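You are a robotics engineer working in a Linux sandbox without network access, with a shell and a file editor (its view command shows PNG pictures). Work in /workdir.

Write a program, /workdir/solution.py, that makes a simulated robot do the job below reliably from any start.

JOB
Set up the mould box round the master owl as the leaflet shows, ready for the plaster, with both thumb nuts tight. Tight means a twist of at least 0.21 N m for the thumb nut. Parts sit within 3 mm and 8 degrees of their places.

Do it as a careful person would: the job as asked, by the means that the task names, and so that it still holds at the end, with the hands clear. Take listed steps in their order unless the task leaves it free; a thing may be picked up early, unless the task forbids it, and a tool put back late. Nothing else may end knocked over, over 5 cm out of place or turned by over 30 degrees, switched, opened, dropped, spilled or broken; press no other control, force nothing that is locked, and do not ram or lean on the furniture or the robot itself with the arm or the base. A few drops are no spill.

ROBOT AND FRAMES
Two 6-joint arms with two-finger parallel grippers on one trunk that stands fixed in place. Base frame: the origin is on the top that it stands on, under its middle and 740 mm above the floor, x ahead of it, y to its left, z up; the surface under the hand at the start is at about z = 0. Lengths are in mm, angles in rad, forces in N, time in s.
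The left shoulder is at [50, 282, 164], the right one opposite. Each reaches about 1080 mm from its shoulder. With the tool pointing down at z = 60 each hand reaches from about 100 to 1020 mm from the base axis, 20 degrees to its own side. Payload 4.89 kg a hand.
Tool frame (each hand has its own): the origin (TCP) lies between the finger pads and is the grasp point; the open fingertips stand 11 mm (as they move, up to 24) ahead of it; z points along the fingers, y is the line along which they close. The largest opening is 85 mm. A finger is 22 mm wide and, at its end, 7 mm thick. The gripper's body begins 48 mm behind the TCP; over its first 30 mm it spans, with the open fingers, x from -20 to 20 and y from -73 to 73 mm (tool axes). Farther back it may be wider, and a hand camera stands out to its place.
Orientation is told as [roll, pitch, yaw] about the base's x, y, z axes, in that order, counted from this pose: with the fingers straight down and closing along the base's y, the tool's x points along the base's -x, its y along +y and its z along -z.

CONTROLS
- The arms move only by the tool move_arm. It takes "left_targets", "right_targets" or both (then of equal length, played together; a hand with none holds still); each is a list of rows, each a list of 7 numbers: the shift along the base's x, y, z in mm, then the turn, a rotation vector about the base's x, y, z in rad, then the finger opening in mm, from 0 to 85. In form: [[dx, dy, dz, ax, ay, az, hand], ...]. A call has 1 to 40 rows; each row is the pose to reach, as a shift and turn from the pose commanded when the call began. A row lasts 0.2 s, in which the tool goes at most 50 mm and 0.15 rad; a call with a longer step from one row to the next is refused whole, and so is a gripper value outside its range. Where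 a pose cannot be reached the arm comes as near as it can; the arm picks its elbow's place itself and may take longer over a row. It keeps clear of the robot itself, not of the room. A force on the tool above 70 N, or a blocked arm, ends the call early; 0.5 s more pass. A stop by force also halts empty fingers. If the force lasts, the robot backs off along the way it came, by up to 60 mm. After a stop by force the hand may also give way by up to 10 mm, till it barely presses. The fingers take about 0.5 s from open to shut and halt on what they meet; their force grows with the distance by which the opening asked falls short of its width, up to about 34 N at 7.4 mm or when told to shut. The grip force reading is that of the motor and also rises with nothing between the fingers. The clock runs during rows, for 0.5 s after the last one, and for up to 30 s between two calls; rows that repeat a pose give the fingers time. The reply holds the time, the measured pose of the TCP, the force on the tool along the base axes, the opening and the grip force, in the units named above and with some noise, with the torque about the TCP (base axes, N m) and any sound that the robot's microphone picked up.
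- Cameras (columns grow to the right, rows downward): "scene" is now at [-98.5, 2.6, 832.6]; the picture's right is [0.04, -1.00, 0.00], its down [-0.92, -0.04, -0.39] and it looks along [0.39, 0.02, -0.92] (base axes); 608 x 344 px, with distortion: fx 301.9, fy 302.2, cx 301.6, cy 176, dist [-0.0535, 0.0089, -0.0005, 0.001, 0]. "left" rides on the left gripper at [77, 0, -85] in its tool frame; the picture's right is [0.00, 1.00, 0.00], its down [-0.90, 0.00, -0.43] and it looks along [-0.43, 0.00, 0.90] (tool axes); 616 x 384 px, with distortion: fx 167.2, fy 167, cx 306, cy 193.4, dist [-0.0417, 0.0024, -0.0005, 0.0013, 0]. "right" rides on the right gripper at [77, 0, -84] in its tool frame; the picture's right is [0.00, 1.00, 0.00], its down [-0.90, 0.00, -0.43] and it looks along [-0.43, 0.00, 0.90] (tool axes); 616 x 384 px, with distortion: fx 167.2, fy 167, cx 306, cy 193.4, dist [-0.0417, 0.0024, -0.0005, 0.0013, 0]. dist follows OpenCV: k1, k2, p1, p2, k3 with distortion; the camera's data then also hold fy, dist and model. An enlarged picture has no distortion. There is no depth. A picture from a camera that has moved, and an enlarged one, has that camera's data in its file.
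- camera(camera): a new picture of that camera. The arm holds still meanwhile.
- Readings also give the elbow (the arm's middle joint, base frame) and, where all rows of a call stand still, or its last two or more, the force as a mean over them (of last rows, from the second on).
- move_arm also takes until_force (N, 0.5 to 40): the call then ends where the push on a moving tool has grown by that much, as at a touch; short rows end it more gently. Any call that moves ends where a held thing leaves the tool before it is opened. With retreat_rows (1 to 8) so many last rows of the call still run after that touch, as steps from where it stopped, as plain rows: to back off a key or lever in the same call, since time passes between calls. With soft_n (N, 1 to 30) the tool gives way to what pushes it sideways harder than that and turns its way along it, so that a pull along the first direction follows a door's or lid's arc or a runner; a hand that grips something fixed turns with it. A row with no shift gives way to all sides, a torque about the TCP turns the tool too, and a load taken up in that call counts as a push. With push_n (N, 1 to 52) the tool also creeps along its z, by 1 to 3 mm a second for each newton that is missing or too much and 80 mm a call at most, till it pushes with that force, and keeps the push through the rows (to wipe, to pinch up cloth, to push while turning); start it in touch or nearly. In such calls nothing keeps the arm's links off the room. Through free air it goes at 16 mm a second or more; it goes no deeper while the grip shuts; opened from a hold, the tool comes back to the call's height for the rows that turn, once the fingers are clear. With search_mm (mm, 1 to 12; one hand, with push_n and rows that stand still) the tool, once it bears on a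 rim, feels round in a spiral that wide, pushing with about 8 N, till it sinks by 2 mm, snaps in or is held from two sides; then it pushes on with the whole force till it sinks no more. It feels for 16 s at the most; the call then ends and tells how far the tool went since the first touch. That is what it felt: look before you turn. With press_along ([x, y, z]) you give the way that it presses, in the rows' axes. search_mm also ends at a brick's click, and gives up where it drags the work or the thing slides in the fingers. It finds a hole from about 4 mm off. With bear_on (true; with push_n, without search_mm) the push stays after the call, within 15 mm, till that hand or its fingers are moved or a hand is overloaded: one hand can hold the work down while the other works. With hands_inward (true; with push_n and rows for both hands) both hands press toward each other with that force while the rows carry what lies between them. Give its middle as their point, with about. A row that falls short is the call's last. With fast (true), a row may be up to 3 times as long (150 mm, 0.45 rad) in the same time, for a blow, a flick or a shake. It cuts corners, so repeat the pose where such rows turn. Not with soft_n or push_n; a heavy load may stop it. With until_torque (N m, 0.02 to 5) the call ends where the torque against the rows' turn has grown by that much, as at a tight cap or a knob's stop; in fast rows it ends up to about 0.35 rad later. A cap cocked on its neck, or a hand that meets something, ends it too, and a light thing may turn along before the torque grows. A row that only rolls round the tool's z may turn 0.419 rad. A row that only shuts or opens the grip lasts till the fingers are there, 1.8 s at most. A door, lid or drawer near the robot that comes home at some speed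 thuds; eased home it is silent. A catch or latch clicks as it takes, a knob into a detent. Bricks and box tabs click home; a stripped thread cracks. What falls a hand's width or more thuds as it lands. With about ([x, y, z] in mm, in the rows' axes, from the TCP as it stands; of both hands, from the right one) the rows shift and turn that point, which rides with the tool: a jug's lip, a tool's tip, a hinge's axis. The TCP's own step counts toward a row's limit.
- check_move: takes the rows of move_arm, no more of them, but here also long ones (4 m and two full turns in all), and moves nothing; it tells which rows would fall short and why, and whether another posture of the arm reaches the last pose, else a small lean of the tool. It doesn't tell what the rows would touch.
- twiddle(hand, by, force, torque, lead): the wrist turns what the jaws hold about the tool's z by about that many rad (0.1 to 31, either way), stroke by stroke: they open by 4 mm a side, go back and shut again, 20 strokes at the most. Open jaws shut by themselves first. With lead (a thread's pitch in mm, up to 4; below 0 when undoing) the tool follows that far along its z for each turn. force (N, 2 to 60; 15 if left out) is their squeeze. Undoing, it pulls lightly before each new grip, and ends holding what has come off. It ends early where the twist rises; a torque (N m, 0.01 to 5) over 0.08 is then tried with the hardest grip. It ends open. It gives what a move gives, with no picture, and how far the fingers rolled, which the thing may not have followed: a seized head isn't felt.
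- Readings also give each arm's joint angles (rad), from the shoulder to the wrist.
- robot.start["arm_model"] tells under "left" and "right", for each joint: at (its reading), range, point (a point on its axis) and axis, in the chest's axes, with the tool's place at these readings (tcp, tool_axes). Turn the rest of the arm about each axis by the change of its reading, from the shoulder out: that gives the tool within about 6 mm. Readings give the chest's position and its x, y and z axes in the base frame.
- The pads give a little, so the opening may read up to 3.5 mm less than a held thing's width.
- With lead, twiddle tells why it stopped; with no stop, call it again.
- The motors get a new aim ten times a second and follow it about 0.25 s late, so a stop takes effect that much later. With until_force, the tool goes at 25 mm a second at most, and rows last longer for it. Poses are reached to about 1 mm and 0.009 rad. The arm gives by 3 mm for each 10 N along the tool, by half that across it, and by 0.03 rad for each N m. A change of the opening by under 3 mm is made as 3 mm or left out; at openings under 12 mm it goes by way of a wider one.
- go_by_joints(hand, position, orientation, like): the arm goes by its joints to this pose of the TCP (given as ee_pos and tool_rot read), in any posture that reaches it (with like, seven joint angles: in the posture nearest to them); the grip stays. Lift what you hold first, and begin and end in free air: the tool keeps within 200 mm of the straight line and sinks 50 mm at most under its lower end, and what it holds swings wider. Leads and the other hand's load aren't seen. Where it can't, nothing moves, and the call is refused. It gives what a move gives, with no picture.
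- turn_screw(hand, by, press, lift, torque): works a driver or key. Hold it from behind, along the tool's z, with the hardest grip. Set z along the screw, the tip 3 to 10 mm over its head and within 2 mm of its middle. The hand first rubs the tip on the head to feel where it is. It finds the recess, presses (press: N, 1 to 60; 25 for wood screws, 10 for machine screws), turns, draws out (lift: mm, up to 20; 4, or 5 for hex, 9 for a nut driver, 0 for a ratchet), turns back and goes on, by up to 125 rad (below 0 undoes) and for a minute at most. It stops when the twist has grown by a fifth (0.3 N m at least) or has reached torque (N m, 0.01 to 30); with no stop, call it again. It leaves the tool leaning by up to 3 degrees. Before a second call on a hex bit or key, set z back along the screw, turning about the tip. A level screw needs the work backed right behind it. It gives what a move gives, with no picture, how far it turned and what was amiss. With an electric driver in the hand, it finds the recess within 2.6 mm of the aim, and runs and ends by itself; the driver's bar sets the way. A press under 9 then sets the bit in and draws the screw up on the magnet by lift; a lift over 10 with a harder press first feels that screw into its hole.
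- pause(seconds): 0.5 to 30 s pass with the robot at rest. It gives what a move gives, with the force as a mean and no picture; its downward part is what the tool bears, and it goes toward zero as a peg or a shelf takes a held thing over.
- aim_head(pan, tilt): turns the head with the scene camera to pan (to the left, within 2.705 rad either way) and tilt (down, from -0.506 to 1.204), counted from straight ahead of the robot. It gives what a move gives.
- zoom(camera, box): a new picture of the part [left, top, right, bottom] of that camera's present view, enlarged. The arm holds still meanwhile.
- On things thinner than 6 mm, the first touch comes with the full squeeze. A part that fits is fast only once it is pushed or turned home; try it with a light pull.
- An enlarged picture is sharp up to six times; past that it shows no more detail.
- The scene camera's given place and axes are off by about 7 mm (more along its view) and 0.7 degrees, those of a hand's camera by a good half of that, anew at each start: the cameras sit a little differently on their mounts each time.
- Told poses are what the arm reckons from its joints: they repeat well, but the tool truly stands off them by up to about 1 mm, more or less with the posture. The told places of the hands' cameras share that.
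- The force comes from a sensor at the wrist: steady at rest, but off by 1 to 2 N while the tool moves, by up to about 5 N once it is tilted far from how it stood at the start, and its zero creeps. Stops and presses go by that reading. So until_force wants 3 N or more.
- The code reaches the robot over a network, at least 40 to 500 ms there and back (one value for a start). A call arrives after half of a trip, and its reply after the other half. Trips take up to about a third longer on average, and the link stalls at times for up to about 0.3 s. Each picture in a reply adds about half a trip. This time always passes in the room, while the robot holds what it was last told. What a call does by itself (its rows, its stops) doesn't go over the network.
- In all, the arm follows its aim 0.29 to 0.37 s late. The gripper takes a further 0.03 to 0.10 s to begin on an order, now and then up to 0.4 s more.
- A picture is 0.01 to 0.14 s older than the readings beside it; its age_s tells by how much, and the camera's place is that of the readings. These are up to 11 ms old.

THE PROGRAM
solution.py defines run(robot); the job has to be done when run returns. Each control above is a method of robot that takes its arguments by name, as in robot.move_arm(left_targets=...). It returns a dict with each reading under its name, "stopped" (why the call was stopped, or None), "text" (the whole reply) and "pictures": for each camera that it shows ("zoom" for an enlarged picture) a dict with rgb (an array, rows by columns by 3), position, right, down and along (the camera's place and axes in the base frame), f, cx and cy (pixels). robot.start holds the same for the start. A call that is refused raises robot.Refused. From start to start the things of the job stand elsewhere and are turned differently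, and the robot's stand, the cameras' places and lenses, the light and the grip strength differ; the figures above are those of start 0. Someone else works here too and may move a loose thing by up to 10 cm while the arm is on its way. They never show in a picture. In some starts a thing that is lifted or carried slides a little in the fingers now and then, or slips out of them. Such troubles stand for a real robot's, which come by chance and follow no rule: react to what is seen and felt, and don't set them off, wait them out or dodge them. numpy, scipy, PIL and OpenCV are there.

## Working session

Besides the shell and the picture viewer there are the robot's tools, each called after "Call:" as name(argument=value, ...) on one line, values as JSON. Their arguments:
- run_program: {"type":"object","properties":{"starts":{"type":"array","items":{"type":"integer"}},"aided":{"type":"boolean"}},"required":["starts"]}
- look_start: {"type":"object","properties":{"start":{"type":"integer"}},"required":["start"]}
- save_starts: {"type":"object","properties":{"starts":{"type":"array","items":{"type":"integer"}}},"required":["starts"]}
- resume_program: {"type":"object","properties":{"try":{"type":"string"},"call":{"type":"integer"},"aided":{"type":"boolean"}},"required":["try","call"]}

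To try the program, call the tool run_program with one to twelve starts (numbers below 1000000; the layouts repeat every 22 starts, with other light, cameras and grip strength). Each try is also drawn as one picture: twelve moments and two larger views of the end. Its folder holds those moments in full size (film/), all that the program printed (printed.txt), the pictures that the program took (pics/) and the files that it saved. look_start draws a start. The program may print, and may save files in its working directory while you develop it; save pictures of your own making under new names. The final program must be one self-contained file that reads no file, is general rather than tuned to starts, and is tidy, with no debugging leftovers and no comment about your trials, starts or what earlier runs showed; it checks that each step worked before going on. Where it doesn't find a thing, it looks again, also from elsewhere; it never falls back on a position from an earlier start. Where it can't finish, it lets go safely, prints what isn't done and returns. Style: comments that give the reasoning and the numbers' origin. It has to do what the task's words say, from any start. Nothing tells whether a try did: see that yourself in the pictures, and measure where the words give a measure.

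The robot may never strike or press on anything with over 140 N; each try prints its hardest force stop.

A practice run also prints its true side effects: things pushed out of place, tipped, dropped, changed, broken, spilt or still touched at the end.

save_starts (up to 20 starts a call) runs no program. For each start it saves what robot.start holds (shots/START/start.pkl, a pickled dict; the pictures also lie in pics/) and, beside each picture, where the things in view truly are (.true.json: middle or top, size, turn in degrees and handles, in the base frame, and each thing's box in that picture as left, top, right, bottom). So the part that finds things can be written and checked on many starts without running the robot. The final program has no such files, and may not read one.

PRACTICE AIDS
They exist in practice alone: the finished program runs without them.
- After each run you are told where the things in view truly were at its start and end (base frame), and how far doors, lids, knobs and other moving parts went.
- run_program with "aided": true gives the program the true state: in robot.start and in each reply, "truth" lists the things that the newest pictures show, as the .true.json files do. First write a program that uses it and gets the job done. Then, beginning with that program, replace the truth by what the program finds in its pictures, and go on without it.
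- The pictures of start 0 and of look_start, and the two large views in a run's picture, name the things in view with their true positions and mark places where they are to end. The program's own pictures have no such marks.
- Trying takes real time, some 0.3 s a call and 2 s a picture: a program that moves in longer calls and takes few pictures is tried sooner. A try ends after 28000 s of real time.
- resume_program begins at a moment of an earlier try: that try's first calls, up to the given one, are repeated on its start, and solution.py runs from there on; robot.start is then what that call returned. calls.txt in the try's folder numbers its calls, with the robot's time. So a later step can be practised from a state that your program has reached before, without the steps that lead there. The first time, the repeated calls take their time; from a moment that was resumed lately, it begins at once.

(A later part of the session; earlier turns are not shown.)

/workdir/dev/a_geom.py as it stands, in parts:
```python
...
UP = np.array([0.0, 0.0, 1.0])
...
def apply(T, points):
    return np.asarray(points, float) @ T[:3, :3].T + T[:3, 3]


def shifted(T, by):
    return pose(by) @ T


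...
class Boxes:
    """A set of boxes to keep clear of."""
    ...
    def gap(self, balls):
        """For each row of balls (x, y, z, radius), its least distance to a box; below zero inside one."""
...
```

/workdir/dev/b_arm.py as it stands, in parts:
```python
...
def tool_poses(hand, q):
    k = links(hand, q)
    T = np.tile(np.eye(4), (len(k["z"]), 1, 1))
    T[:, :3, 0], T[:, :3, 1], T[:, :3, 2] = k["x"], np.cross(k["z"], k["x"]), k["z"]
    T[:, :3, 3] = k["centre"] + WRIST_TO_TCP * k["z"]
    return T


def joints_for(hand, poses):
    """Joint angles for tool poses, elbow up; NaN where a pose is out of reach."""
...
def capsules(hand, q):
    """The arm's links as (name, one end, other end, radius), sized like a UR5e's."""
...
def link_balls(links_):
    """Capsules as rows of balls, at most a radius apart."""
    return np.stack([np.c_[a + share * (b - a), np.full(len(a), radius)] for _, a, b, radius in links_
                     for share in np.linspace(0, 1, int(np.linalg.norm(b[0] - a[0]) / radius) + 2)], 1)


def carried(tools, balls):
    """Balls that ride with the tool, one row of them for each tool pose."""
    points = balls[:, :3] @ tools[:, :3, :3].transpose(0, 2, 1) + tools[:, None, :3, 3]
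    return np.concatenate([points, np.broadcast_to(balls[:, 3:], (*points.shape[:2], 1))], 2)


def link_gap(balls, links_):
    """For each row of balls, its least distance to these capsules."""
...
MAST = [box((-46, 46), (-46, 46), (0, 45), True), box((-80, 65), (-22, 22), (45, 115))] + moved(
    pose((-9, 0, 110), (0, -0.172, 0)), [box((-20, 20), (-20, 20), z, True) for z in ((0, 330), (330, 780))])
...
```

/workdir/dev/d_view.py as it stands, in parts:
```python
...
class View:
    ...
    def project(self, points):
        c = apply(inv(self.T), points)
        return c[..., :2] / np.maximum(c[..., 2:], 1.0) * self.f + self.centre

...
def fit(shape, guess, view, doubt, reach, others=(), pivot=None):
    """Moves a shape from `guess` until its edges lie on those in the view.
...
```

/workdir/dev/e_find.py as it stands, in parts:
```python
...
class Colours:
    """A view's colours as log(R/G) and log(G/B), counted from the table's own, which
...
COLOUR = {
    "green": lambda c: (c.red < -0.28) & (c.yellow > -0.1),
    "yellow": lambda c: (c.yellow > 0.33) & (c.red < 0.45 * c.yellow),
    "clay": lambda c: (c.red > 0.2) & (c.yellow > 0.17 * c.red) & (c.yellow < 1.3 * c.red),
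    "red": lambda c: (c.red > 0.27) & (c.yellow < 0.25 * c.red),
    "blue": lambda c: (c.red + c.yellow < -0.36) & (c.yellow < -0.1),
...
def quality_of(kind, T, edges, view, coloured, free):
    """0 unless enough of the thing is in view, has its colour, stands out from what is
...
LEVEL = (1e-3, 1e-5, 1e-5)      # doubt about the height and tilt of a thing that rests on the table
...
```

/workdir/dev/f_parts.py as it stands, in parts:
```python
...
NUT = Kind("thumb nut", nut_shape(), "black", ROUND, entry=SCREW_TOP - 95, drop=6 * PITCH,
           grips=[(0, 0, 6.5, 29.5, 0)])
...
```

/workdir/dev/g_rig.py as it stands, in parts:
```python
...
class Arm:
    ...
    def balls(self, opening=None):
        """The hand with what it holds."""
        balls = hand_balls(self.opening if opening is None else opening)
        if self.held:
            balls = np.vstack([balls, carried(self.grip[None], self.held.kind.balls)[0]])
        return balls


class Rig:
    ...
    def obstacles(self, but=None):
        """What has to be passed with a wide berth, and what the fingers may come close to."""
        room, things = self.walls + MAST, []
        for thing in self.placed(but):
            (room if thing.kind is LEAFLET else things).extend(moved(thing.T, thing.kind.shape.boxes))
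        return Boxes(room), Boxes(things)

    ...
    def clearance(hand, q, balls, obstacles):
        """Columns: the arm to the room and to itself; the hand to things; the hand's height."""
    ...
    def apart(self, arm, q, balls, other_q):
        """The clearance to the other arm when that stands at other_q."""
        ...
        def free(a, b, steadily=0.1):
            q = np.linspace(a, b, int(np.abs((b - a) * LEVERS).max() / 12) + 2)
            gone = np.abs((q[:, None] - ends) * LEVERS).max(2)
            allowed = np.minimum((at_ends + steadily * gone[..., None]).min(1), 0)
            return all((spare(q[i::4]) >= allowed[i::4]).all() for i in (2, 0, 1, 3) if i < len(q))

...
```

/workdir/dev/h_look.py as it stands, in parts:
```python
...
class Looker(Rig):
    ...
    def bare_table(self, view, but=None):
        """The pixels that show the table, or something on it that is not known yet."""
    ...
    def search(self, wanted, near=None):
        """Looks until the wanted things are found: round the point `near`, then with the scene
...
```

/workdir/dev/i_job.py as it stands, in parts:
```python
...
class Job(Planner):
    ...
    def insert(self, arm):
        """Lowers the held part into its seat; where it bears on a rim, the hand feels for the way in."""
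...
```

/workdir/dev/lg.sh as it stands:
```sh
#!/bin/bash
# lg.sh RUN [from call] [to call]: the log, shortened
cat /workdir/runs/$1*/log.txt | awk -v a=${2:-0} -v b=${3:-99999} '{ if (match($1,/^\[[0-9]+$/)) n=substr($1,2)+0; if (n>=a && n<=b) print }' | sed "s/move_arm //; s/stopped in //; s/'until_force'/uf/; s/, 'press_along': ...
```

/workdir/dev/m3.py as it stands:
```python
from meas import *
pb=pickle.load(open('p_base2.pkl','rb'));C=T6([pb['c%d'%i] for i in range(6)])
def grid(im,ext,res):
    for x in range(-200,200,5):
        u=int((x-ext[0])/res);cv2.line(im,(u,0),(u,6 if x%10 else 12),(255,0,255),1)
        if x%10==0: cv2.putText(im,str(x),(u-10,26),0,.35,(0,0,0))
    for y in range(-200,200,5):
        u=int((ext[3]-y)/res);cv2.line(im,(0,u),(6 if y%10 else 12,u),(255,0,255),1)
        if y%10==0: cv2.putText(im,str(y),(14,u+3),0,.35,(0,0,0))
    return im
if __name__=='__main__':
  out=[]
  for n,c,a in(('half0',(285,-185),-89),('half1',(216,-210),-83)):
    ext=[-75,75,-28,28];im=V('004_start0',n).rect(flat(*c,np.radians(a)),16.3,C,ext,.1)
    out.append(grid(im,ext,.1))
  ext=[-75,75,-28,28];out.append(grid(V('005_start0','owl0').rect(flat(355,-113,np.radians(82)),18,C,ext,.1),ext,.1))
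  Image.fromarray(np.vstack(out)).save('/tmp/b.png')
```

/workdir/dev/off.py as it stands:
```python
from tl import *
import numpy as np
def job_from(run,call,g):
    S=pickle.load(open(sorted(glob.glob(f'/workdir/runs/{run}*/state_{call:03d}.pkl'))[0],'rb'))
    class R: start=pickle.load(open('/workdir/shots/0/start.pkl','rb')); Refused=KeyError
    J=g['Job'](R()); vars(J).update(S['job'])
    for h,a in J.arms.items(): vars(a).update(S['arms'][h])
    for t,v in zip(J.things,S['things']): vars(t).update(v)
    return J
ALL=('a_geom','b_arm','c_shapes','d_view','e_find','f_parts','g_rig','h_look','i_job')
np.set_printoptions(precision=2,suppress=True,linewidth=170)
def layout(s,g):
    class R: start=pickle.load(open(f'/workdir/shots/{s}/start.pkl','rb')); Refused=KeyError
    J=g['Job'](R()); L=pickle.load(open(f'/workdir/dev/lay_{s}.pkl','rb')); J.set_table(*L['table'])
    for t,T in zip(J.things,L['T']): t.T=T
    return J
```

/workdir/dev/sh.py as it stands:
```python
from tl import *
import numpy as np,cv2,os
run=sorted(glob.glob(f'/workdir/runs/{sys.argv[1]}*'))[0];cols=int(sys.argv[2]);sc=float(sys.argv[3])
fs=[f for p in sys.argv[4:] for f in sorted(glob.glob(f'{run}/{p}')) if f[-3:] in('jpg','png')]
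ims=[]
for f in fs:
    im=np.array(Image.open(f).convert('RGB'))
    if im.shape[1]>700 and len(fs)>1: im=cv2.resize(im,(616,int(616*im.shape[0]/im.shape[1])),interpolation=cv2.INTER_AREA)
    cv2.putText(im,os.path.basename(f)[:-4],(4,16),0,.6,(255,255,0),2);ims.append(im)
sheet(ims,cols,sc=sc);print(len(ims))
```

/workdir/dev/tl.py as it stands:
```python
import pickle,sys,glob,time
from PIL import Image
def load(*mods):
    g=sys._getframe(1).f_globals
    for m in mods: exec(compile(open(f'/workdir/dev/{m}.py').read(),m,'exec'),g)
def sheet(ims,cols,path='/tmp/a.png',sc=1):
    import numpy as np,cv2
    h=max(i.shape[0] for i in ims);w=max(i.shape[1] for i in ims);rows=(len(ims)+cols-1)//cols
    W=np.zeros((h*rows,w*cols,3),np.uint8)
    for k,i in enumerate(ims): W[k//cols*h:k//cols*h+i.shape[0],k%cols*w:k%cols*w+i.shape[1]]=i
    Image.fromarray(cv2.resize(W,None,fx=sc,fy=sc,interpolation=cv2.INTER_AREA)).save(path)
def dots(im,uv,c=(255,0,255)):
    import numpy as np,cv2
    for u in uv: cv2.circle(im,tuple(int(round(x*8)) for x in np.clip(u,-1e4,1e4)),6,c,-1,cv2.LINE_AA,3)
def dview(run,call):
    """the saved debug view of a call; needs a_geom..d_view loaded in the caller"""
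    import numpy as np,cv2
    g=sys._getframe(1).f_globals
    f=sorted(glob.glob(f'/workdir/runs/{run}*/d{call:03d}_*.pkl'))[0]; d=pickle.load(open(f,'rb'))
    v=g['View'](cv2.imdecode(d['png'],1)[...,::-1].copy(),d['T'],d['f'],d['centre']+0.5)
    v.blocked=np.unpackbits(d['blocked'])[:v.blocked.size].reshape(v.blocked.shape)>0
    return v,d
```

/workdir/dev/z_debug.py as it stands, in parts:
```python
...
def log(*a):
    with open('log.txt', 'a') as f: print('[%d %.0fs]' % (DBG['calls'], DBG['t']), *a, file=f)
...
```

View /tmp/a.png

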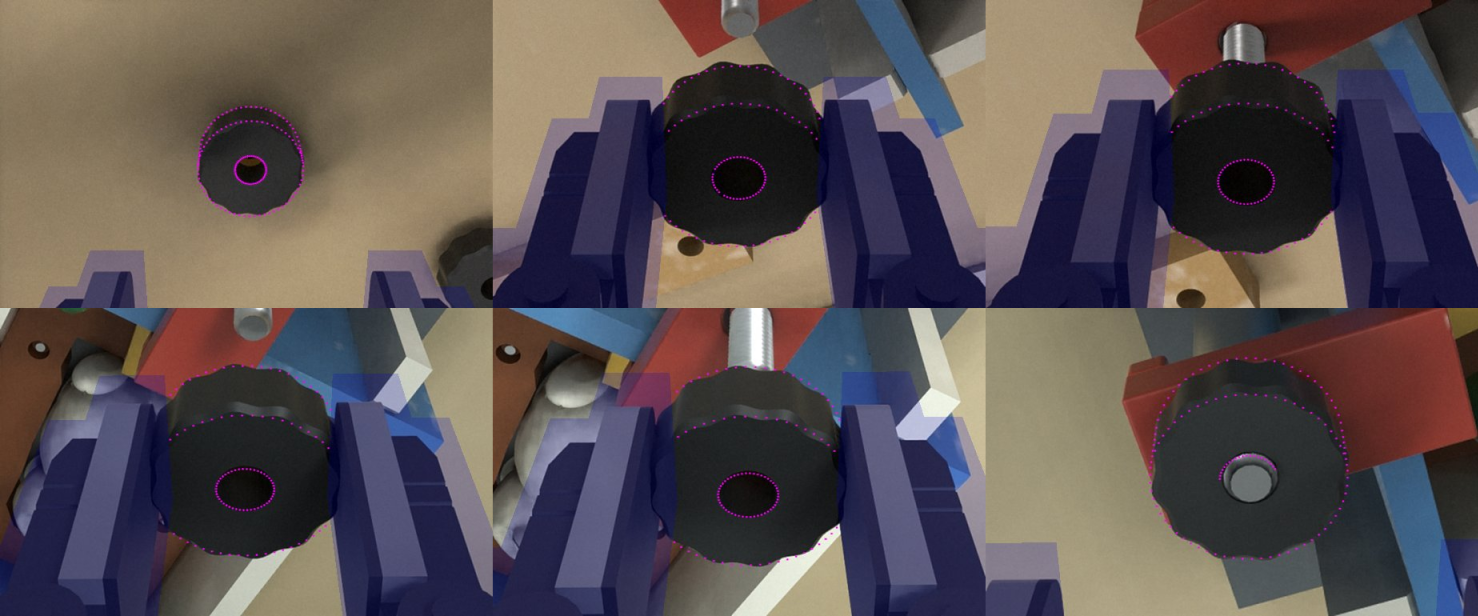

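```bash
cd /workdir/dev; cat > slides.py <<'E'
import sys,glob,re
for f in sorted(sum([glob.glob(f'/workdir/runs/{r}*/log.txt') for r in sys.argv[1:]],[])):
    name=''
    for l in open(f):
        if ' plan ' in l: name=' '.join(l.split('[')[1].split()[4:])
        m=re.search(r'held \((.*?) \| (.*?)\) e (\S+)',l)
        if m:
            t=[float(x) for x in m[1].split()];r=[float(x) for x in m[2].split()]
            if max(map(abs,t))>1.6 or max(map(abs,r))>25 or float(m[3])<.6: print(f.split('/')[3],l.split()[0],name,t,r,m[3])
E
python slides.py 010 014 015; W=200 ./lg.sh 015_start4 | awk '/plan .* 8 long/{p=1} p' | grep -v "grip\|base (" | head -70
```

```text
010_start0 [109 2 owl [0.74, 0.99, -1.79] [-0.0, 9.0, 1.0] 0.79
010_start0 [128 3 plug [-2.46, 1.32, 2.49] [-0.0, 87.0, -13.0] 0.98
010_start0 [164 5 stud [-0.97, 0.23, 2.73] [-0.0, -38.0, -0.0] 0.78
010_start0 [184 6 stud [-1.37, -0.44, 2.68] [2.0, -36.0, 0.0] 0.78
010_start0 [261 10 short board [-0.33, 0.4, 0.04] [-1.0, 59.0, -2.0] 0.99
014_start3 [269 10 short board [1.62, -0.03, 0.04] [5.0, 5.0, -1.0] 0.97
014_start3 [330 13 claw [-1.04, -0.5, 0.8] [1.0, 27.0, -0.0] 0.86
015_start1 [107 2 owl [0.47, -0.43, -0.48] [2.0, 39.0, 17.0] 0.77
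015_start1 [121 2 owl [-1.74, -0.11, -0.86] [1.0, 39.0, 12.0] 0.79
015_start1 [272 9 long board [-1.75, 0.09, -0.27] [-1.0, -10.0, -2.0] 0.95
015_start1 [347 12 claw [-0.52, 0.04, 0.25] [-0.0, 30.0, 0.0] 0.98
015_start1 [383 14 thumb nut [-2.78, -0.8, 3.96] [1.0, 13.0, 1.0] 0.76
015_start2 [87 1 clay half [-1.55, 0.82, 0.44] [1.0, 41.0, -9.0] 1.00
015_start2 [108 2 owl [0.26, 0.64, -0.73] [-4.0, 45.0, -18.0] 0.80
015_start2 [231 8 long board [-1.52, 0.13, 0.34] [1.0, 27.0, 0.0] 0.93
015_start2 [272 10 short board [0.08, -1.09, -0.46] [1.0, 29.0, 0.0] 0.98
015_start2 [367 14 thumb nut [-1.38, -0.75, -0.65] [1.0, 108.0, -0.0] 0.77
015_start4 [102 2 owl [-0.09, 0.93, -0.87] [-2.0, -4.0, 36.0] 0.76
015_start4 [174 5 stud [1.73, 0.01, 0.27] [-3.0, 6.0, 0.0] 0.97
015_start4 [254 9 long board [-1.86, 1.18, -0.15] [-0.0, 14.0, -3.0] 0.99
015_start4 [287 10 short board [1.62, 0.23, -0.51] [1.0, -79.0, -3.0] 1.00
015_start5 [65 1 clay half [-1.62, 0.45, 0.01] [-1.0, 6.0, -4.0] 0.93
015_start5 [83 2 owl [0.63, -0.47, -0.26] [3.0, 44.0, -5.0] 0.78
015_start5 [124 4 stud [-1.67, 0.35, -0.31] [1.0, 10.0, -0.0] 0.98
015_start5 [221 9 long board [-0.7, 1.67, -0.76] [-0.0, -4.0, 0.0] 0.97
015_start5 [241 10 short board [-0.94, 0.28, 0.55] [-0.0, 26.0, -0.0] 0.97
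015_start5 [282 12 claw [-3.1, 0.27, 0.6] [-0.0, 24.0, -1.0] 0.99
015_start5 [312 13 claw [2.13, 0.19, 1.0] [-1.0, -11.0, -1.0] 0.98
015_start5 [332 14 thumb nut [-1.2, -0.02, -0.63] [0.0, 102.0, -0.0] 0.77
[224 288s] plan 0.4s 8 long board [311. 299. 6.] ('right', 'lean', 0.0, 'open', 24, 'park', [-0.2, 1.6], 'seat')
[226 291s] sight long board (-0.23 -2.18 0.10 | -1 1 3) q 0.98
[226 291s] plan 0.3s 8 long board [309. 298. 6.] ('right', 'lean', 0.0, 'open', 24, 'park', [-0.2, 1.6], 'seat')
[228 297s] {uf: 5} z 78.80 F [-0.3, -0.2, 0.7] M [0.02, -0.04, 0.02] w 24.4 | 
[234 306s] held (-0.83 1.22 0.50 | -1 20 -0) e 0.94 w 7.9 off seat (-0.54 1.56 49.26 | 3 22 -3)
[237 308s] held (-0.74 -0.03 0.75 | -0 12 -1) e 0.94 w 7.9 off seat (-0.17 -0.18 30.42 | 1 15 6)
[239 311s] lined up (-0.00 0.09 26.44 | -1 -2 -3)
[240 313s] {uf: 5} z 86.60 F [-1.4, -0.7, 1.5] M [-0.15, -0.12, -0.05] w 7.9 | row 2: TOUCH
[240 313s] let go at (-0.31 -0.31 -0.99 | 1 12 2)
[244 316s] CHECK 8 long board True (-0.57 -0.14 0.29 | 1 11 1) e 0.96
[244 316s] plan 0.3s 9 long board [270. 280. 6.] ('right', 'lean', 0.0, 'open', 24, 'park', [-0.2, 1.6], 'seat')
[246 322s] sight long board (-0.48 -2.20 0.10 | -0 1 3) q 0.98
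[246 322s] plan 0.3s 9 long board [268. 279. 6.] ('right', 'lean', 0.0, 'open', 24, 'park', [-0.2, 1.6], 'seat')
[248 327s] {uf: 5} z 78.00 F [0.0, -0.6, 0.4] M [0.07, 0.01, 0.02] w 24.0 | 
[254 339s] held (-1.86 1.18 -0.15 | -0 14 -3) e 0.99 w 7.9 off seat (0.58 0.59 50.06 | 3 20 3)
[257 341s] held (-0.27 -0.25 -0.08 | 0 5 1) e 0.97 w 7.9 off seat (-0.30 1.08 31.78 | 1 6 -6)
[260 344s] lined up (-0.27 0.99 25.82 | 1 4 -6)
[261 346s] {uf: 5} z 94.60 F [0.5, -0.4, -0.8] M [0.07, 0.08, -0.01] w 7.9 | row 1: TOUCH
[262 360s] {'push_n': 10, 'search_mm': 3} z 86.00 F [-0.5, -0.6, 0.5] M [-0.06, -0.02, -0.17] w 7.9 | went: [2.4, 1.5, -0.7] / row 2: it sank and bears again, or is held from two sides
[262 360s] let go at (1.30 -0.58 0.64 | 40 8 11)
[266 362s] CHECK 9 long board True (-0.13 1.96 -0.03 | 27 -19 -1) e 0.96
[266 362s] plan 0.2s 10 short board [228. 260. 6.] ('right', 'lean', 0.0, 'open', 24, 'park', [-0.05, 1.6], 'seat')
[269 367s] sight short board (-0.28 -2.80 -0.00 | 4 0 2) q 1.00
[269 367s] plan 0.2s 10 short board [225. 259. 6.] ('right', 'lean', 0.0, 'open', 24, 'park', [-0.05, 1.6], 'seat')
[271 372s] {uf: 5} z 70.50 F [-0.4, -0.8, 1.2] M [0.11, -0.05, 0.0] w 24.0 | 
[276 380s] held (1.51 0.21 -0.27 | 1 -3 1) e 1.00 w 7.9 off seat (1.24 0.25 86.37 | 6 -2 1)
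[279 382s] held (-0.04 0.11 0.09 | -1 -1 -1) e 0.99 w 7.9 off seat (-1.04 -0.41 69.40 | -5 1 9)
[280 384s] lined up (-0.10 -0.37 65.07 | -5 0 0)
[281 387s] {uf: 5} z 116.00 F [0.2, -0.6, -0.4] M [0.08, 0.07, 0.0] w 7.9 | row 2: TOUCH
[282 398s] {'push_n': 10, 'search_mm': 3} z 102.30 F [-0.5, -0.5, 1.2] M [0.11, 0.03, 0.02] w 7.9 | went: [-10.3, -1.7, -9.2] / row 2: it sank and bears again, or is held from two sides
[283 405s] {'push_n': 10, 'search_mm': 3} z 94.90 F [-0.6, -0.3, 0.4] M [0.06, -0.01, 0.01] w 7.9 | went: [-4.5, -0.4, -7.0] / row 2: it sank and bears again, or is held from two sides
[283 405s] TROUBLE the short board does not go in
[284 408s] {uf: 15} z 145.40 F [0.4, -0.2, -0.2] M [0.03, 0.08, 0.01] w 7.9 | 
[287 410s] held (1.62 0.23 -0.51 | 1 -79 -3) e 1.00 w 7.9 off seat (-1.21 -0.57 89.93 | -1 76 -15)
[290 413s] held (0.29 -0.44 -0.18 | -0 -4 1) e 1.00 w 7.9 off seat (-1.42 0.23 69.09 | 3 8 6)
[293 416s] lined up (-0.12 -0.94 63.48 | -6 -1 -2)
[294 420s] {uf: 5} z 85.70 F [0.6, -1.2, 1.2] M [0.14, 0.12, -0.01] w 7.9 | row 3: TOUCH
[294 420s] let go at (-0.53 -0.31 0.40 | -4 4 -2)
[298 422s] CHECK 10 short board True (0.85 -0.27 0.53 | 1 -6 -7) e 0.97
[298 422s] plan 0.2s 11 short board [186. 241. 6.] ('right', 'lean', 0.0, 'open', 24, 'park', [0.1, 1.6], 'seat')
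[301 429s] sight short board (0.33 -2.76 0.01 | 5 1 3) q 1.00
[301 429s] plan 0.3s 11 short board [184. 239. 6.] ('right', 'lean', 0.0, 'open', 24, 'park', [0.1, 1.6], 'seat')
[303 435s] {uf: 5} z 71.10 F [0.0, -0.1, 0.3] M [0.02, 0.03, 0.0] w 24.0 | 
[308 442s] held (-0.52 -0.01 -0.10 | 2 5 -1) e 0.99 w 7.9 off seat (-0.59 0.94 87.39 | 7 -4 9)
[311 443s] held (-0.08 -0.17 -0.54 | 1 -10 -2) e 0.97 w 7.9 off seat (-0.41 -0.37 68.89 | -2 6 -0)
[314 447s] lined up (-0.41 -0.07 64.14 | 8 3 2)
[315 451s] {uf: 5} z 86.80 F [1.0, -0.8, 1.6] M [0.13, 0.11, 0.01] w 7.9 | row 3: TOUCH
[315 451s] let go at (-0.63 0.41 0.14 | -2 4 2)
[319 454s] CHECK 11 short board True (0.17 0.27 0.48 | 0 -6 -0) e 0.99
[319 454s] plan 1.2s 12 claw [ 147. -329. -0.] ('left', 'lean', 0.26, 'open', 70, 'park', [1.2, 0.5], 'seat')
[322 465s] sight claw (0.19 -0.06 -0.00 | 0 -0 -4) q 0.86
[322 465s] plan 1.2s 12 claw [ 147. -330. -0.] ('left', 'lean', 0.26, 'open', 70, 'park', [1.2, 0.5], 'seat')
[324 472s] {uf: 5} z 30.20 F [0.0, 0.2, 0.1] M [-0.03, 0.0, 0.0] w 70.3 | 
[329 478s] held (-0.89 -0.49 0.64 | 1 -2 1) e 0.99 w 54.0 off seat (0.29 -2.98 60.15 | -7 1 8)
[332 480s] held (0.03 -0.49 0.43 | 1 0 2) e 0.97 w 54.0 off seat (-0.53 0.31 42.51 | 2 -1 -3)
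[334 483s] lined up (0.05 0.14 37.81 | 2 1 6)
[335 485s] {uf: 5} z 108.50 F [0.6, 0.0, 0.8] M [-0.02, 0.03, -0.01] w 54.0 | row 3: TOUCH
[335 485s] let go at (-0.09 -0.52 -0.69 | 2 1 -4)
[339 488s] CHECK 12 claw True (0.19 0.16 -0.37 | 5 -6 2) e 0.99
[339 488s] plan 0.3s 13 claw [ 231. -452. -0.] ('left', 'lean', 0.0, 'open', 70, 'park', [1.2, 0.5], 'seat')
[340 492s] {} z 101.20 F [0.4, -0.5, -0.6] M [0.06, 0.05, 0.0] w 70.0 | left hand out of reach, approached as far as the arm can: row 13 (row 13: the arm would meet the robot's body; short by 9.0 mm a
[340 492s] TROUBLE the left arm did not get there: None
[341 494s] {uf: 15} z 144.00 F [-0.1, -0.2, -0.8] M [0.0, -0.03, 0.0] w 70.0 | left hand out of reach, approached as far as the arm can: row 2 (row 2: the arm would meet the robot's body; short by 7.0
[341 494s] plan 0.3s 13 claw [ 231. -452. -0.] ('left', 'lean', 0.0, 'open', 70, 'park', [1.2, 0.5], 'seat')
[342 495s] {} z 131.30 F [0.2, -0.5, -0.4] M [0.04, 0.01, 0.0] w 70.0 | left hand out of reach, approached as far as the arm can: row 1 (row 1: the arm would meet the robot's body; short by 10.0 mm an
[342 495s] TROUBLE the left arm did not get there: None
[343 497s] {uf: 15} z 148.00 F [0.1, -0.3, -1.0] M [0.01, 0.02, -0.01] w 70.0 | left hand out of reach, approached as far as the arm can: row 1 (row 1: the arm would meet the robot's body; short by 8.
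[343 497s] plan 0.3s 13 claw [ 231. -452. -0.] ('left', 'lean', 0.0, 'open', 70, 'park', [1.2, 0.5], 'seat')
[344 498s] {} z 118.90 F [0.2, -0.3, -0.2] M [0.03, 0.01, -0.01] w 70.0 | left hand out of reach, approached as far as the arm can: row 2 (row 2: the arm would meet the robot's body; short by 21.0 mm 
[344 498s] TROUBLE the left arm did not get there: None
```

```bash
cd /workdir/dev; python sh.py 015_start4 3 0.8 'd256*' 'd257*' 'd265*' 'd266*' 'd278*' 'd286*' ; W=420 ./lg.sh 015_start4 340 341; grep -n "row 13" /workdir/runs/015_start4/log.txt | head -1 | cut -c1-900
```

```text
6
[340 492s] {} z 101.20 F [0.4, -0.5, -0.6] M [0.06, 0.05, 0.0] w 70.0 | left hand out of reach, approached as far as the arm can: row 13 (row 13: the arm would meet the robot's body; short by 9.0 mm and 0.035 rad)
[340 492s] TROUBLE the left arm did not get there: None
[341 494s] {uf: 15} z 144.00 F [-0.1, -0.2, -0.8] M [0.0, -0.03, 0.0] w 70.0 | left hand out of reach, approached as far as the arm can: row 2 (row 2: the arm would meet the robot's body; short by 7.0 mm and 0.0 rad)
[341 494s] plan 0.3s 13 claw [ 231. -452. -0.] ('left', 'lean', 0.0, 'open', 70, 'park', [1.2, 0.5], 'seat')
211:[340 492s]      move_arm {} z 101.20 F [0.4, -0.5, -0.6] M [0.06, 0.05, 0.0] w 70.0 | left hand out of reach, approached as far as the arm can: row 13 (row 13: the arm would meet the robot's body; short by 9.0 mm and 0.035 rad)
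```

View /tmp/a.png

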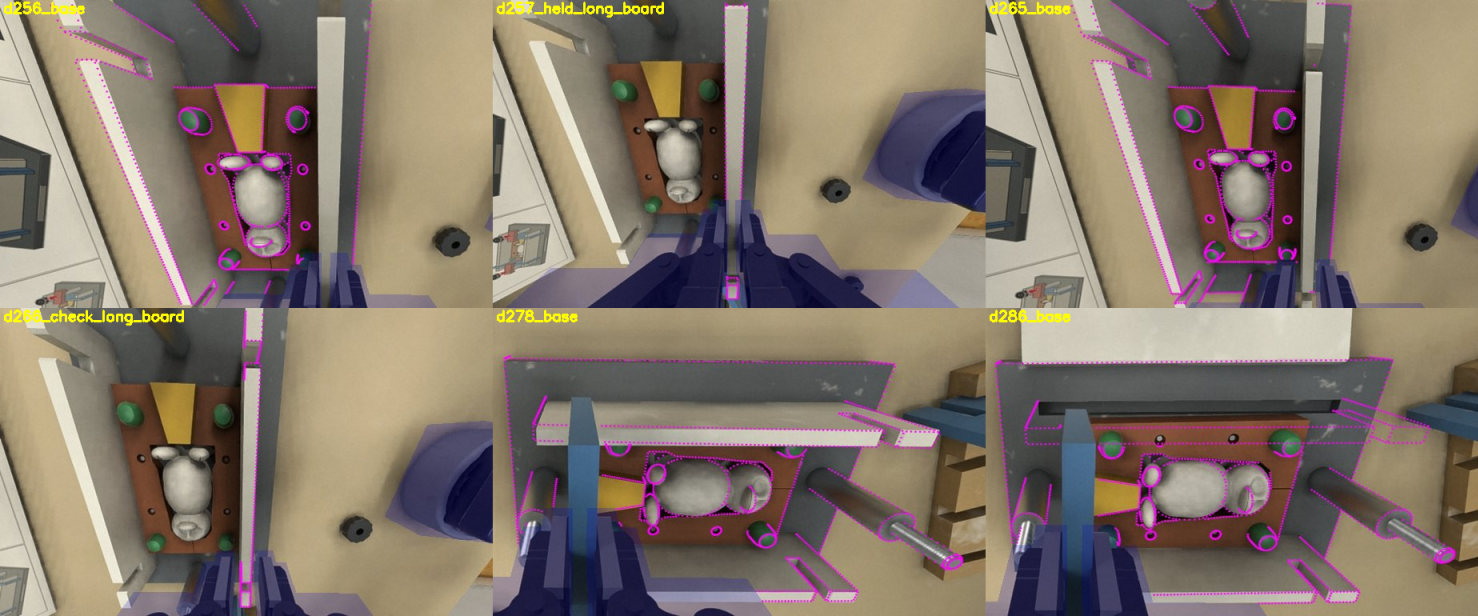

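```bash
cd /workdir/dev; tail -8 /workdir/runs/015_start4/calls.txt | cut -c1-400; ls /workdir/runs/015_start4/state*| tail -3; cat > /tmp/g.py <<'E'
import sys; sys.path.insert(0,'/workdir/dev')
from off import *
load(*ALL)
J=job_from('015_start4',341,globals())
L,R=J.arms['left'],J.arms['right']
print(L.q,R.q,L.tool[:3,3])
for c in (341,343,345):
    J=job_from('015_start4',c,globals());L,R=J.arms['left'],J.arms['right']
    print(c,L.q,L.tool[:3,3].round(),'apart',J.apart(L,L.q[None],L.balls(),R.q),'clear',J.clearance('left',L.q[None],L.balls(),J.obstacles()))
    for l in capsules('left',L.q)[2:]:
        b=link_balls([l]); print('  ',l[0],'mast',[Boxes([m]).gap(b).round()[0] for m in MAST],'other',[(o[0],link_gap(b,[o]).round()[0]) for o in capsules('right',R.q) if link_gap(b,[o])[0]<70])
    b=carried(L.tool[None],L.balls());print('   hand',[(o[0],link_gap(b,[o]).round()[0]) for o in capsules('right',R.q) if link_gap(b,[o])[0]<70])
E
python /tmp/g.py; W=200 ./lg.sh 015_start5 | awk '/plan .* 15 thumb/{p=1} p' | head -14;  W=200 ./lg.sh 015_start5 283 300
```

```text
339 488.1 s zoom
340 491.8 s move_arm
341 494.2 s move_arm
342 495.4 s move_arm
343 496.7 s move_arm
344 498.1 s move_arm
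345 498.9 s move_arm
346 500.1 s move_arm
/workdir/runs/015_start4/state_341.pkl
/workdir/runs/015_start4/state_343.pkl
/workdir/runs/015_start4/state_345.pkl
[ 1.22  1.13  0.33  1.46  1.57 -0.22] [ 1.2  -0.15  0.5   0.35  1.57 -0.  ] [ 237.2 -446.5  144. ]
341 [ 1.22  1.13  0.33  1.46  1.57 -0.22] [ 237. -446.  144.] apart [18.] clear [[ 14.29  60.   127.27]]
   shoulder mast [np.float64(60.0), np.float64(60.0), np.float64(60.0), np.float64(60.0)] other []
   upper mast [np.float64(60.0), np.float64(60.0), np.float64(36.0), np.float64(60.0)] other []
   elbow mast [np.float64(60.0), np.float64(60.0), np.float64(26.0), np.float64(60.0)] other []
   fore mast [np.float64(60.0), np.float64(60.0), np.float64(60.0), np.float64(60.0)] other []
   wrist1 mast [np.float64(60.0), np.float64(60.0), np.float64(60.0), np.float64(60.0)] other []
   wrist2 mast [np.float64(60.0), np.float64(60.0), np.float64(60.0), np.float64(60.0)] other []
   wrist3 mast [np.float64(60.0), np.float64(60.0), np.float64(60.0), np.float64(60.0)] other []
   hand [('column', np.float64(49.0))]
343 [ 1.22  1.15  0.29  1.44  1.57 -0.2 ] [ 235. -449.  148.] apart [18.] clear [[ 13.25  60.   132.31]]
   shoulder mast [np.float64(60.0), np.float64(60.0), np.float64(60.0), np.float64(60.0)] other []
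   upper mast [np.float64(60.0), np.float64(60.0), np.float64(34.0), np.float64(60.0)] other []
   elbow mast [np.float64(60.0), np.float64(60.0), np.float64(25.0), np.float64(60.0)] other []
   fore mast [np.float64(60.0), np.float64(60.0), np.float64(60.0), np.float64(60.0)] other []
   wrist1 mast [np.float64(60.0), np.float64(60.0), np.float64(60.0), np.float64(60.0)] other []
   wrist2 mast [np.float64(60.0), np.float64(60.0), np.float64(60.0), np.float64(60.0)] other []
   wrist3 mast [np.float64(60.0), np.float64(60.0), np.float64(60.0), np.float64(60.0)] other []
   hand [('column', np.float64(48.0))]
345 [ 1.22  1.15  0.37  1.51  1.57 -0.18] [ 234. -451.  119.] apart [18.] clear [[ 12.48  60.   101.65]]
   shoulder mast [np.float64(60.0), np.float64(60.0), np.float64(60.0), np.float64(60.0)] other []
   upper mast [np.float64(60.0), np.float64(60.0), np.float64(34.0), np.float64(60.0)] other []
   elbow mast [np.float64(60.0), np.float64(60.0), np.float64(24.0), np.float64(60.0)] other []
   fore mast [np.float64(60.0), np.float64(60.0), np.float64(60.0), np.float64(60.0)] other []
   wrist1 mast [np.float64(60.0), np.float64(60.0), np.float64(60.0), np.float64(60.0)] other []
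   wrist2 mast [np.float64(60.0), np.float64(60.0), np.float64(60.0), np.float64(60.0)] other []
   wrist3 mast [np.float64(60.0), np.float64(60.0), np.float64(60.0), np.float64(60.0)] other []
   hand [('column', np.float64(47.0))]
[346 704s] plan 0.5s 15 thumb nut [76. 54. 0.] ('left', 'lean', 0.52, 'open', 45.5, 'park', [-1.4, 1.6], 'ASIDE')
[348 708s] sight thumb nut LOST q 0.00
[348 708s] look_at [75.77 54.11 0. ]
[350 711s] survey 0.2s found [('thumb nut', 76, 54)] missing []
[350 711s] plan 0.4s 15 thumb nut [76. 54. -0.] ('left', 'lean', 0.26, 'open', 45.5, 'park', [-1.4, 1.6], 'ASIDE')
[352 713s] sight thumb nut LOST q 0.00
[352 713s] look_at [75.65 53.68 -0. ]
[354 716s] survey 0.1s found [('thumb nut', 76, 54)] missing []
[354 716s] plan 0.4s 15 thumb nut [76. 54. -0.] ('left', 'lean', 0.26, 'open', 45.5, 'park', [-1.4, 1.6], 'ASIDE')
[356 718s] sight thumb nut LOST q 0.00
[356 718s] look_at [75.61 53.91 -0. ]
[358 720s] survey 0.2s found [('thumb nut', 76, 54)] missing []
[358 720s] plan 0.6s 15 thumb nut [76. 54. -0.] ('left', 'lean', 0.52, 'open', 45.5, 'park', [-1.4, 1.6], 'ASIDE')
[360 724s] sight thumb nut LOST q 0.00
[284 434s] base (-0.20 -0.02 0.05 | 0 -0 0) z 0.12 e 0.89
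[285 434s] held (-0.33 0.14 0.31 | -0 -4 -1) e 0.99 w 54.0 off seat (-0.66 -0.13 41.78 | 3 -3 2)
[288 438s] lined up (0.41 0.44 37.28 | 3 2 2)
[289 441s] {uf: 5} z 106.20 F [-0.5, -0.2, 3.8] M [0.11, 0.04, 0.03] w 54.0 | 
[289 441s] let go at (0.59 0.14 -0.84 | -2 -3 -4)
[292 444s] base (0.14 -0.02 -0.20 | -1 0 1) z -0.08 e 0.87
[293 444s] CHECK 12 claw True (0.46 0.11 -0.63 | 12 0 1) e 0.99
[293 444s] plan 0.3s 13 claw [ -4. -261. 0.] ('left', 'lean', 0.0, 'open', 70, 'park', [-1.4, 1.6], 'seat')
[298 458s] sight claw (-0.23 0.19 -0.00 | 0 0 5) q 0.98
[298 458s] plan 0.3s 13 claw [ -4. -261. -0.] ('left', 'lean', 0.0, 'open', 70, 'park', [-1.4, 1.6], 'seat')
[300 464s] {uf: 5} z 33.60 F [0.1, -0.5, 0.8] M [0.07, 0.0, 0.02] w 69.8 | left hand out of reach, approached as far as the arm can: row 2 (row 2: the arm would meet the robot's body; short by 6.0 mm 
[300 464s] TROUBLE the hand did not get down to the claw
```

```bash
cd /workdir/dev; python sh.py 015_start5 3 0.8 'd348*' 'd350*' 'd352*'; cat > /tmp/g.py <<'E'
import sys; sys.path.insert(0,'/workdir/dev')
from off import *
load(*ALL)
J=job_from('015_start5',301,globals());L,R=J.arms['left'],J.arms['right']
v,d=dview('015_start5',298)
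q=joints_for('left',shifted(L.tool,-50*UP))[0]
for q in (q,):
    print(q,tool_poses('left',q)[0,:3,3].round(),'apart',J.apart(L,q[None],L.balls(),R.q),'clear',J.clearance('left',q[None],L.balls(),J.obstacles()))
    for l in capsules('left',q)[2:]:
        b=link_balls([l]); print('  ',l[0],'mast',[float(Boxes([m]).gap(b).round()[0]) for m in MAST],'other',[(o[0],link_gap(b,[o]).round()[0]) for o in capsules('right',R.q) if link_gap(b,[o])[0]<70])
    b=carried(tool_poses('left',q),L.balls());print('   hand',[(o[0],link_gap(b,[o]).round()[0]) for o in capsules('right',R.q) if link_gap(b,[o])[0]<70])
E
python /tmp/g.py; cat m4.py | head -60
```

```text
3
[ 1.47  0.64  1.56  2.2   1.58 -1.04] [  -4. -261.   34.] apart [9.39] clear [[48.    8.08 16.7 ]]
   shoulder mast [60.0, 60.0, 60.0, 60.0] other []
   upper mast [60.0, 60.0, 60.0, 60.0] other []
   elbow mast [60.0, 60.0, 60.0, 60.0] other []
   fore mast [60.0, 60.0, 60.0, 60.0] other []
   wrist1 mast [60.0, 60.0, 60.0, 60.0] other []
   wrist2 mast [60.0, 60.0, 60.0, 60.0] other []
   wrist3 mast [60.0, 60.0, 60.0, 60.0] other []
   hand [('foot', np.float64(31.0)), ('column', np.float64(39.0)), ('shoulder', np.float64(59.0))]
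from meas import *
from m3 import C
A='004_start0';B='005_start0';r=np.radians
def P(p): return type('g',(),p)
def off(p,v): return T6([p.get(v.name+'x',0),p.get(v.name+'y',0),p.get(v.name+'z',0),0,0,0])
def prism(pts,z0,z1,v,T,top=True):
    eye=ap(np.linalg.inv(T),(v.T@C)[:3,3]);E=[loop(pts,z1)] if top else [];n=len(pts);pts=np.array(pts,float)
    fr=[(pts[i][1]-pts[i-1][1])*(eye[0]-pts[i][0])-(pts[i][0]-pts[i-1][0])*(eye[1]-pts[i][1])>0 for i in range(n)]
    for i in range(n):
        if fr[i]: E.append(seg([*pts[i-1],z0],[*pts[i],z0]))
        if fr[i] or fr[(i+1)%n]: E.append(seg([*pts[i],z0],[*pts[i],z1]))
    return np.vstack(E)
import sys
w=sys.argv[1]
if w=='plug':
  vs=[V(A,'plug0'),V(A,'plug1')]
  def m(p,v):
    g=P(p);T=flat(g.x,g.y,g.a);return prism([(g.l,-g.w1),(g.l,g.w1),(-g.l,g.w0),(-g.l,-g.w0)],0,g.h,v,flat(445,65,r(127))),off(p,v)@T,C
  p=dict(x=445,y=65,a=r(127),l=18.5,w0=8,w1=15,h=26,plug1x=0,plug1y=0,plug1z=0,plug0z=0)
  fit(vs,p,list(p),m,[25,20,15,8,4,2],'/tmp/m_plug.png')
if w=='stud':
  vs=[V(A,'stud0'),V(A,'stud1'),V(B,'claw2')]
  def m(p,v):
    g=P(p);T=off(p,v)@flat(*{'stud0':(376,-366),'stud1':(502,-321),'claw2':(40,-158)}[v.name],0)
    e=ap(np.linalg.inv(T),(v.T@C)[:3,3]);a=np.arctan2(e[1],e[0])
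    E=[ell(0,0,24,g.rt),sides(v,C,T,0,0,g.z1,g.z2,g.R),sides(v,C,T,0,0,g.z2,24,g.R,g.rt),ell(0,0,g.z1,g.R,None,16,a-1.4,a+1.4),ell(0,0,0,g.rb,None,12,a-1,a+1)]
    if v.name!='stud0':E.append(sides(v,C,T,0,0,1.5,6,g.rs))
    return np.vstack(E),T,C
  p=dict(rt=5.5,R=7.5,z1=10,z2=19,rs=4.4,rb=3.8,**{n+k:0 for n in('stud0','stud1','claw2') for k in 'xy'})
  fit(vs,p,list(p),m,[25,20,15,8,4,3],'/tmp/m_stud.png')
if w=='claw':
  vs=[V(A,'claw0'),V(A,'claw1'),V(B,'claw2'),V(B,'claw3')]
  def m(p,v):
    g=P(p);c={'claw0':(77,-210,r(-37)),'claw1':(112,-291,r(42))};c['claw2']=c['claw0'];c['claw3']=c['claw1']
    T0=flat(*c[v.name]);T=off(p,v)@T0@flat(0,0,p[v.name+'a'])
    bx=lambda x0,x1,w:[(x1,-w),(x1,w),(x0,w),(x0,-w)]
    E=[prism(bx(-27,27,12),g.z1,g.h,v,T0),ell(g.hx*s,0,g.h,g.hr)]
    return np.vstack(E),T,C
  s=float(sys.argv[2]);p=dict(z1=6,h=17,hx=10,hr=4.6,**{v.name+k:0 for v in vs for k in 'xya'})
  fit(vs,p,list(p),m,[25,20,15,8,4,3],'/tmp/m_claw.png')
if w=='nut':
  vs=[V(A,'nut1'),V(B,'nut2')]
  def m(p,v):
    g=P(p);T=off(p,v)@flat(98,123,0);e=ap(np.linalg.inv(T),(v.T@C)[:3,3]);a=np.arctan2(e[1],e[0])
    E=[ell(0,0,17,g.hr)] if v.name=='nut1' else [sides(v,C,T,0,0,0,4,g.rc),ell(0,0,0,g.rc,None,12,a-1,a+1),ell(0,0,g.z1,g.R-.7,None,12,a-.8,a+.8),sides(v,C,T,0,0,g.z1+1,16,g.R),ell(0,0,17,g.R-.7,None,12,a+2.3,a+4)]
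    return np.vstack(E),T,C
  p=dict(hr=4.3,rc=9,z1=5,R=14.8,**{v.name+k:0 for v in vs for k in 'xy'})
  fit(vs,p,list(p),m,[25,20,15,8,4,3],'/tmp/m_nut.png')
```

View /tmp/a.png

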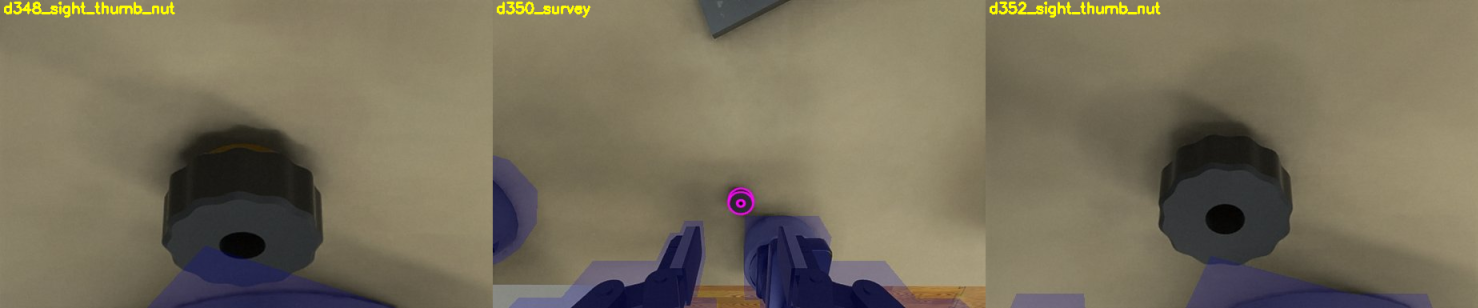

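```bash
cd /workdir/dev; ls /tmp/*.py; cat /tmp/x*.py | head -0; for f in /tmp/*.py; do grep -l check_move $f; done; grep -l check_move *.py; cat > /tmp/g.py <<'E'
import sys; sys.path.insert(0,'/workdir/dev')
from off import *
load(*ALL)
J=job_from('015_start5',346,globals())
for c in (348,352):
    v,d=dview('015_start5',c)
    th=J.parts[15]; free=J.bare_table(v,th); C=Colours(v,free)
    m=COLOUR['black'](C)
    px=v.project(apply(th.T,[(8,0,17)]))[0].astype(int); print(C.red[px[1],px[0]],C.yellow[px[1],px[0]],C.light[px[1],px[0]], free.mean())
    T,e=fit(NUT.shape,th.T,v,(2,2,*LEVEL,.1),2); print(e,quality_of(NUT,T,e,v,m,free))
    sheet([v.rgb,np.dstack([m,free,free]).astype(np.uint8)*255],2,'/tmp/a.png')
E
python /tmp/g.py
```

```text
/tmp/g.py
/tmp/k.py
/tmp/res.py
/tmp/x.py
e1.py
e4.py
g_rig.py
-0.10291028 -0.20683074 0.95494723 0.9484061393152302
0.7109375 0.0
-0.14019442 -0.2398889 0.832458 0.9506577837746669
0.7619047619047619 0.0
```

View /tmp/a.png

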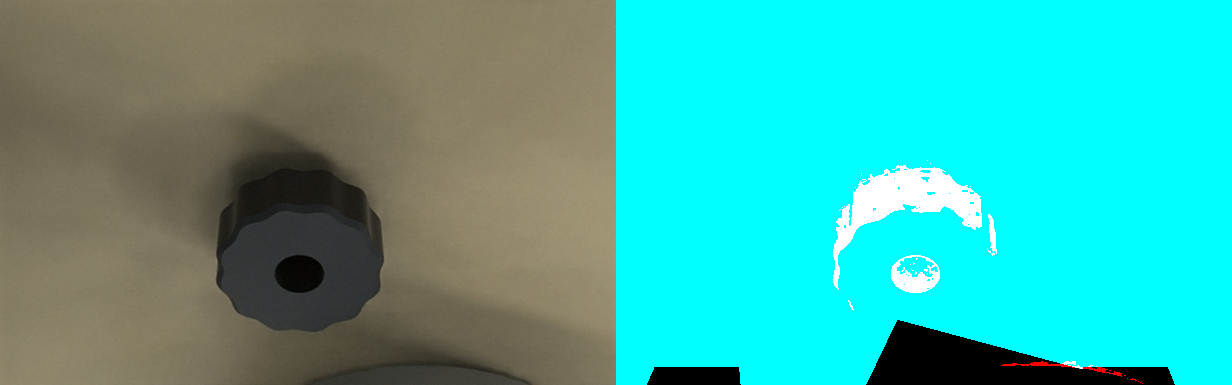

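```bash
cd /workdir/dev; cat e4.py | head -45
```

```text
import pickle,re
def run(robot):
    rng=np.random.default_rng(0)
    def meas(r,h):
        T=np.eye(4);T[:3,:3]=Rotation.from_euler('xyz',r[h+'_tool_rot']).as_matrix();T=T@TOOL_DOWN;T[:3,3]=r[h+'_ee_pos'];return T
    def row(A,B,g=85): return [*map(float,B[:3,3]-A[:3,3]),*map(float,Rotation.from_matrix(B[:3,:3]@A[:3,:3].T).as_rotvec()),g]
    def qq(r,h): return np.delete(r[h+'_joint angles'],2)
    h='right';log=[]
    cmd=flat(330,-80,0.4,200)@TOOL_DOWN
    r=robot.go_by_joints(hand=h,position=[330,-80,200],orientation=[0,0,.4]);print(r['text'][:300])
    def move(T,tag,n=1,g=85,**k):
        nonlocal cmd
        n=max(n,int(np.ceil(distance(cmd,T)/45)),int(np.ceil(angle(cmd,T)/.14)))
        r=robot.move_arm(right_targets=[row(cmd,blend(cmd,T,(i+1)/n),g) for i in range(n)],**k);cmd=T
        log.append((tag,T,meas(r,h),qq(r,h),r['right_force'],r['right_grip_width']));return r
    log.append(('gbj',cmd,meas(r,h),qq(r,h),0,0));c0=cmd
    for i in range(25): move(c0@pose(rng.normal(0,15,3),rng.normal(0,.03,3)),'big')
    move(c0,'big')
    for i in range(30): move(shifted(cmd,[0.25*(1 if i<15 else -1),0,0]),'x')
    for i in range(20): move(shifted(cmd,[0,0,-1]),'z')
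    # check_move boundaries
    chk=[]
    for h2 in('right','left'):
      last=robot.pause(seconds=.5);A=meas(last,h2) if h2=='left' else cmd
      for i in range(260):
        s=SIDE[h2]
        if i%2: a=rng.uniform(-.6,2.2);d=rng.uniform(110,230);p=[60+d*np.cos(a),s*(-420+d*np.sin(a)),rng.uniform(20,60)]
        else: p=[rng.uniform(-30,130),rng.uniform(-130,200)*s,rng.uniform(20,150)]
        B=flat(p[0],p[1],rng.uniform(-1.5,1.5)+s*.8,p[2])@TOOL_DOWN@pose(turn=[0,rng.choice([0,0,-.5,-.25,.25,.5]),0])
        M=B.copy();M[:3,3]=[280,-s*150,200];M2=shifted(B,[0,0,0])
        r=robot.check_move(**{h2+'_targets':[row(A,M),row(A,B)]})
        chk.append((h2,M,B,r['text'],qq(last,'left'),qq(last,'right')))
    # fingertip reach against the opening
    move(flat(200,-80,0,80)@TOOL_DOWN,'t')
    for g in(85,60,40,24,12):
        move(cmd,'t',4,g);T=cmd
        r=move(shifted(T,[0,0,-75]),'touch',20,g,until_force=3);print(g,r['stopped'],r['right_ee_pos'],r['right_force'],r['right_grip_width'],r['time'])
        r=robot.pause(seconds=.5);print('  ',r['right_ee_pos'],r['right_force'])
        cmd=meas(r,h);r=move(shifted(cmd,[0,0,20]),'t',1,g);print('   up',np.round(cmd[:3,3],1),r['right_ee_pos'])
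        r=robot.go_by_joints(hand=h,position=[200,-80,80],orientation=[0,0,0]);cmd=T;print('   gbj',r['right_ee_pos'],r['right_tool_rot'],r['time'])
    pickle.dump((log,chk),open('log.pkl','wb'))
```

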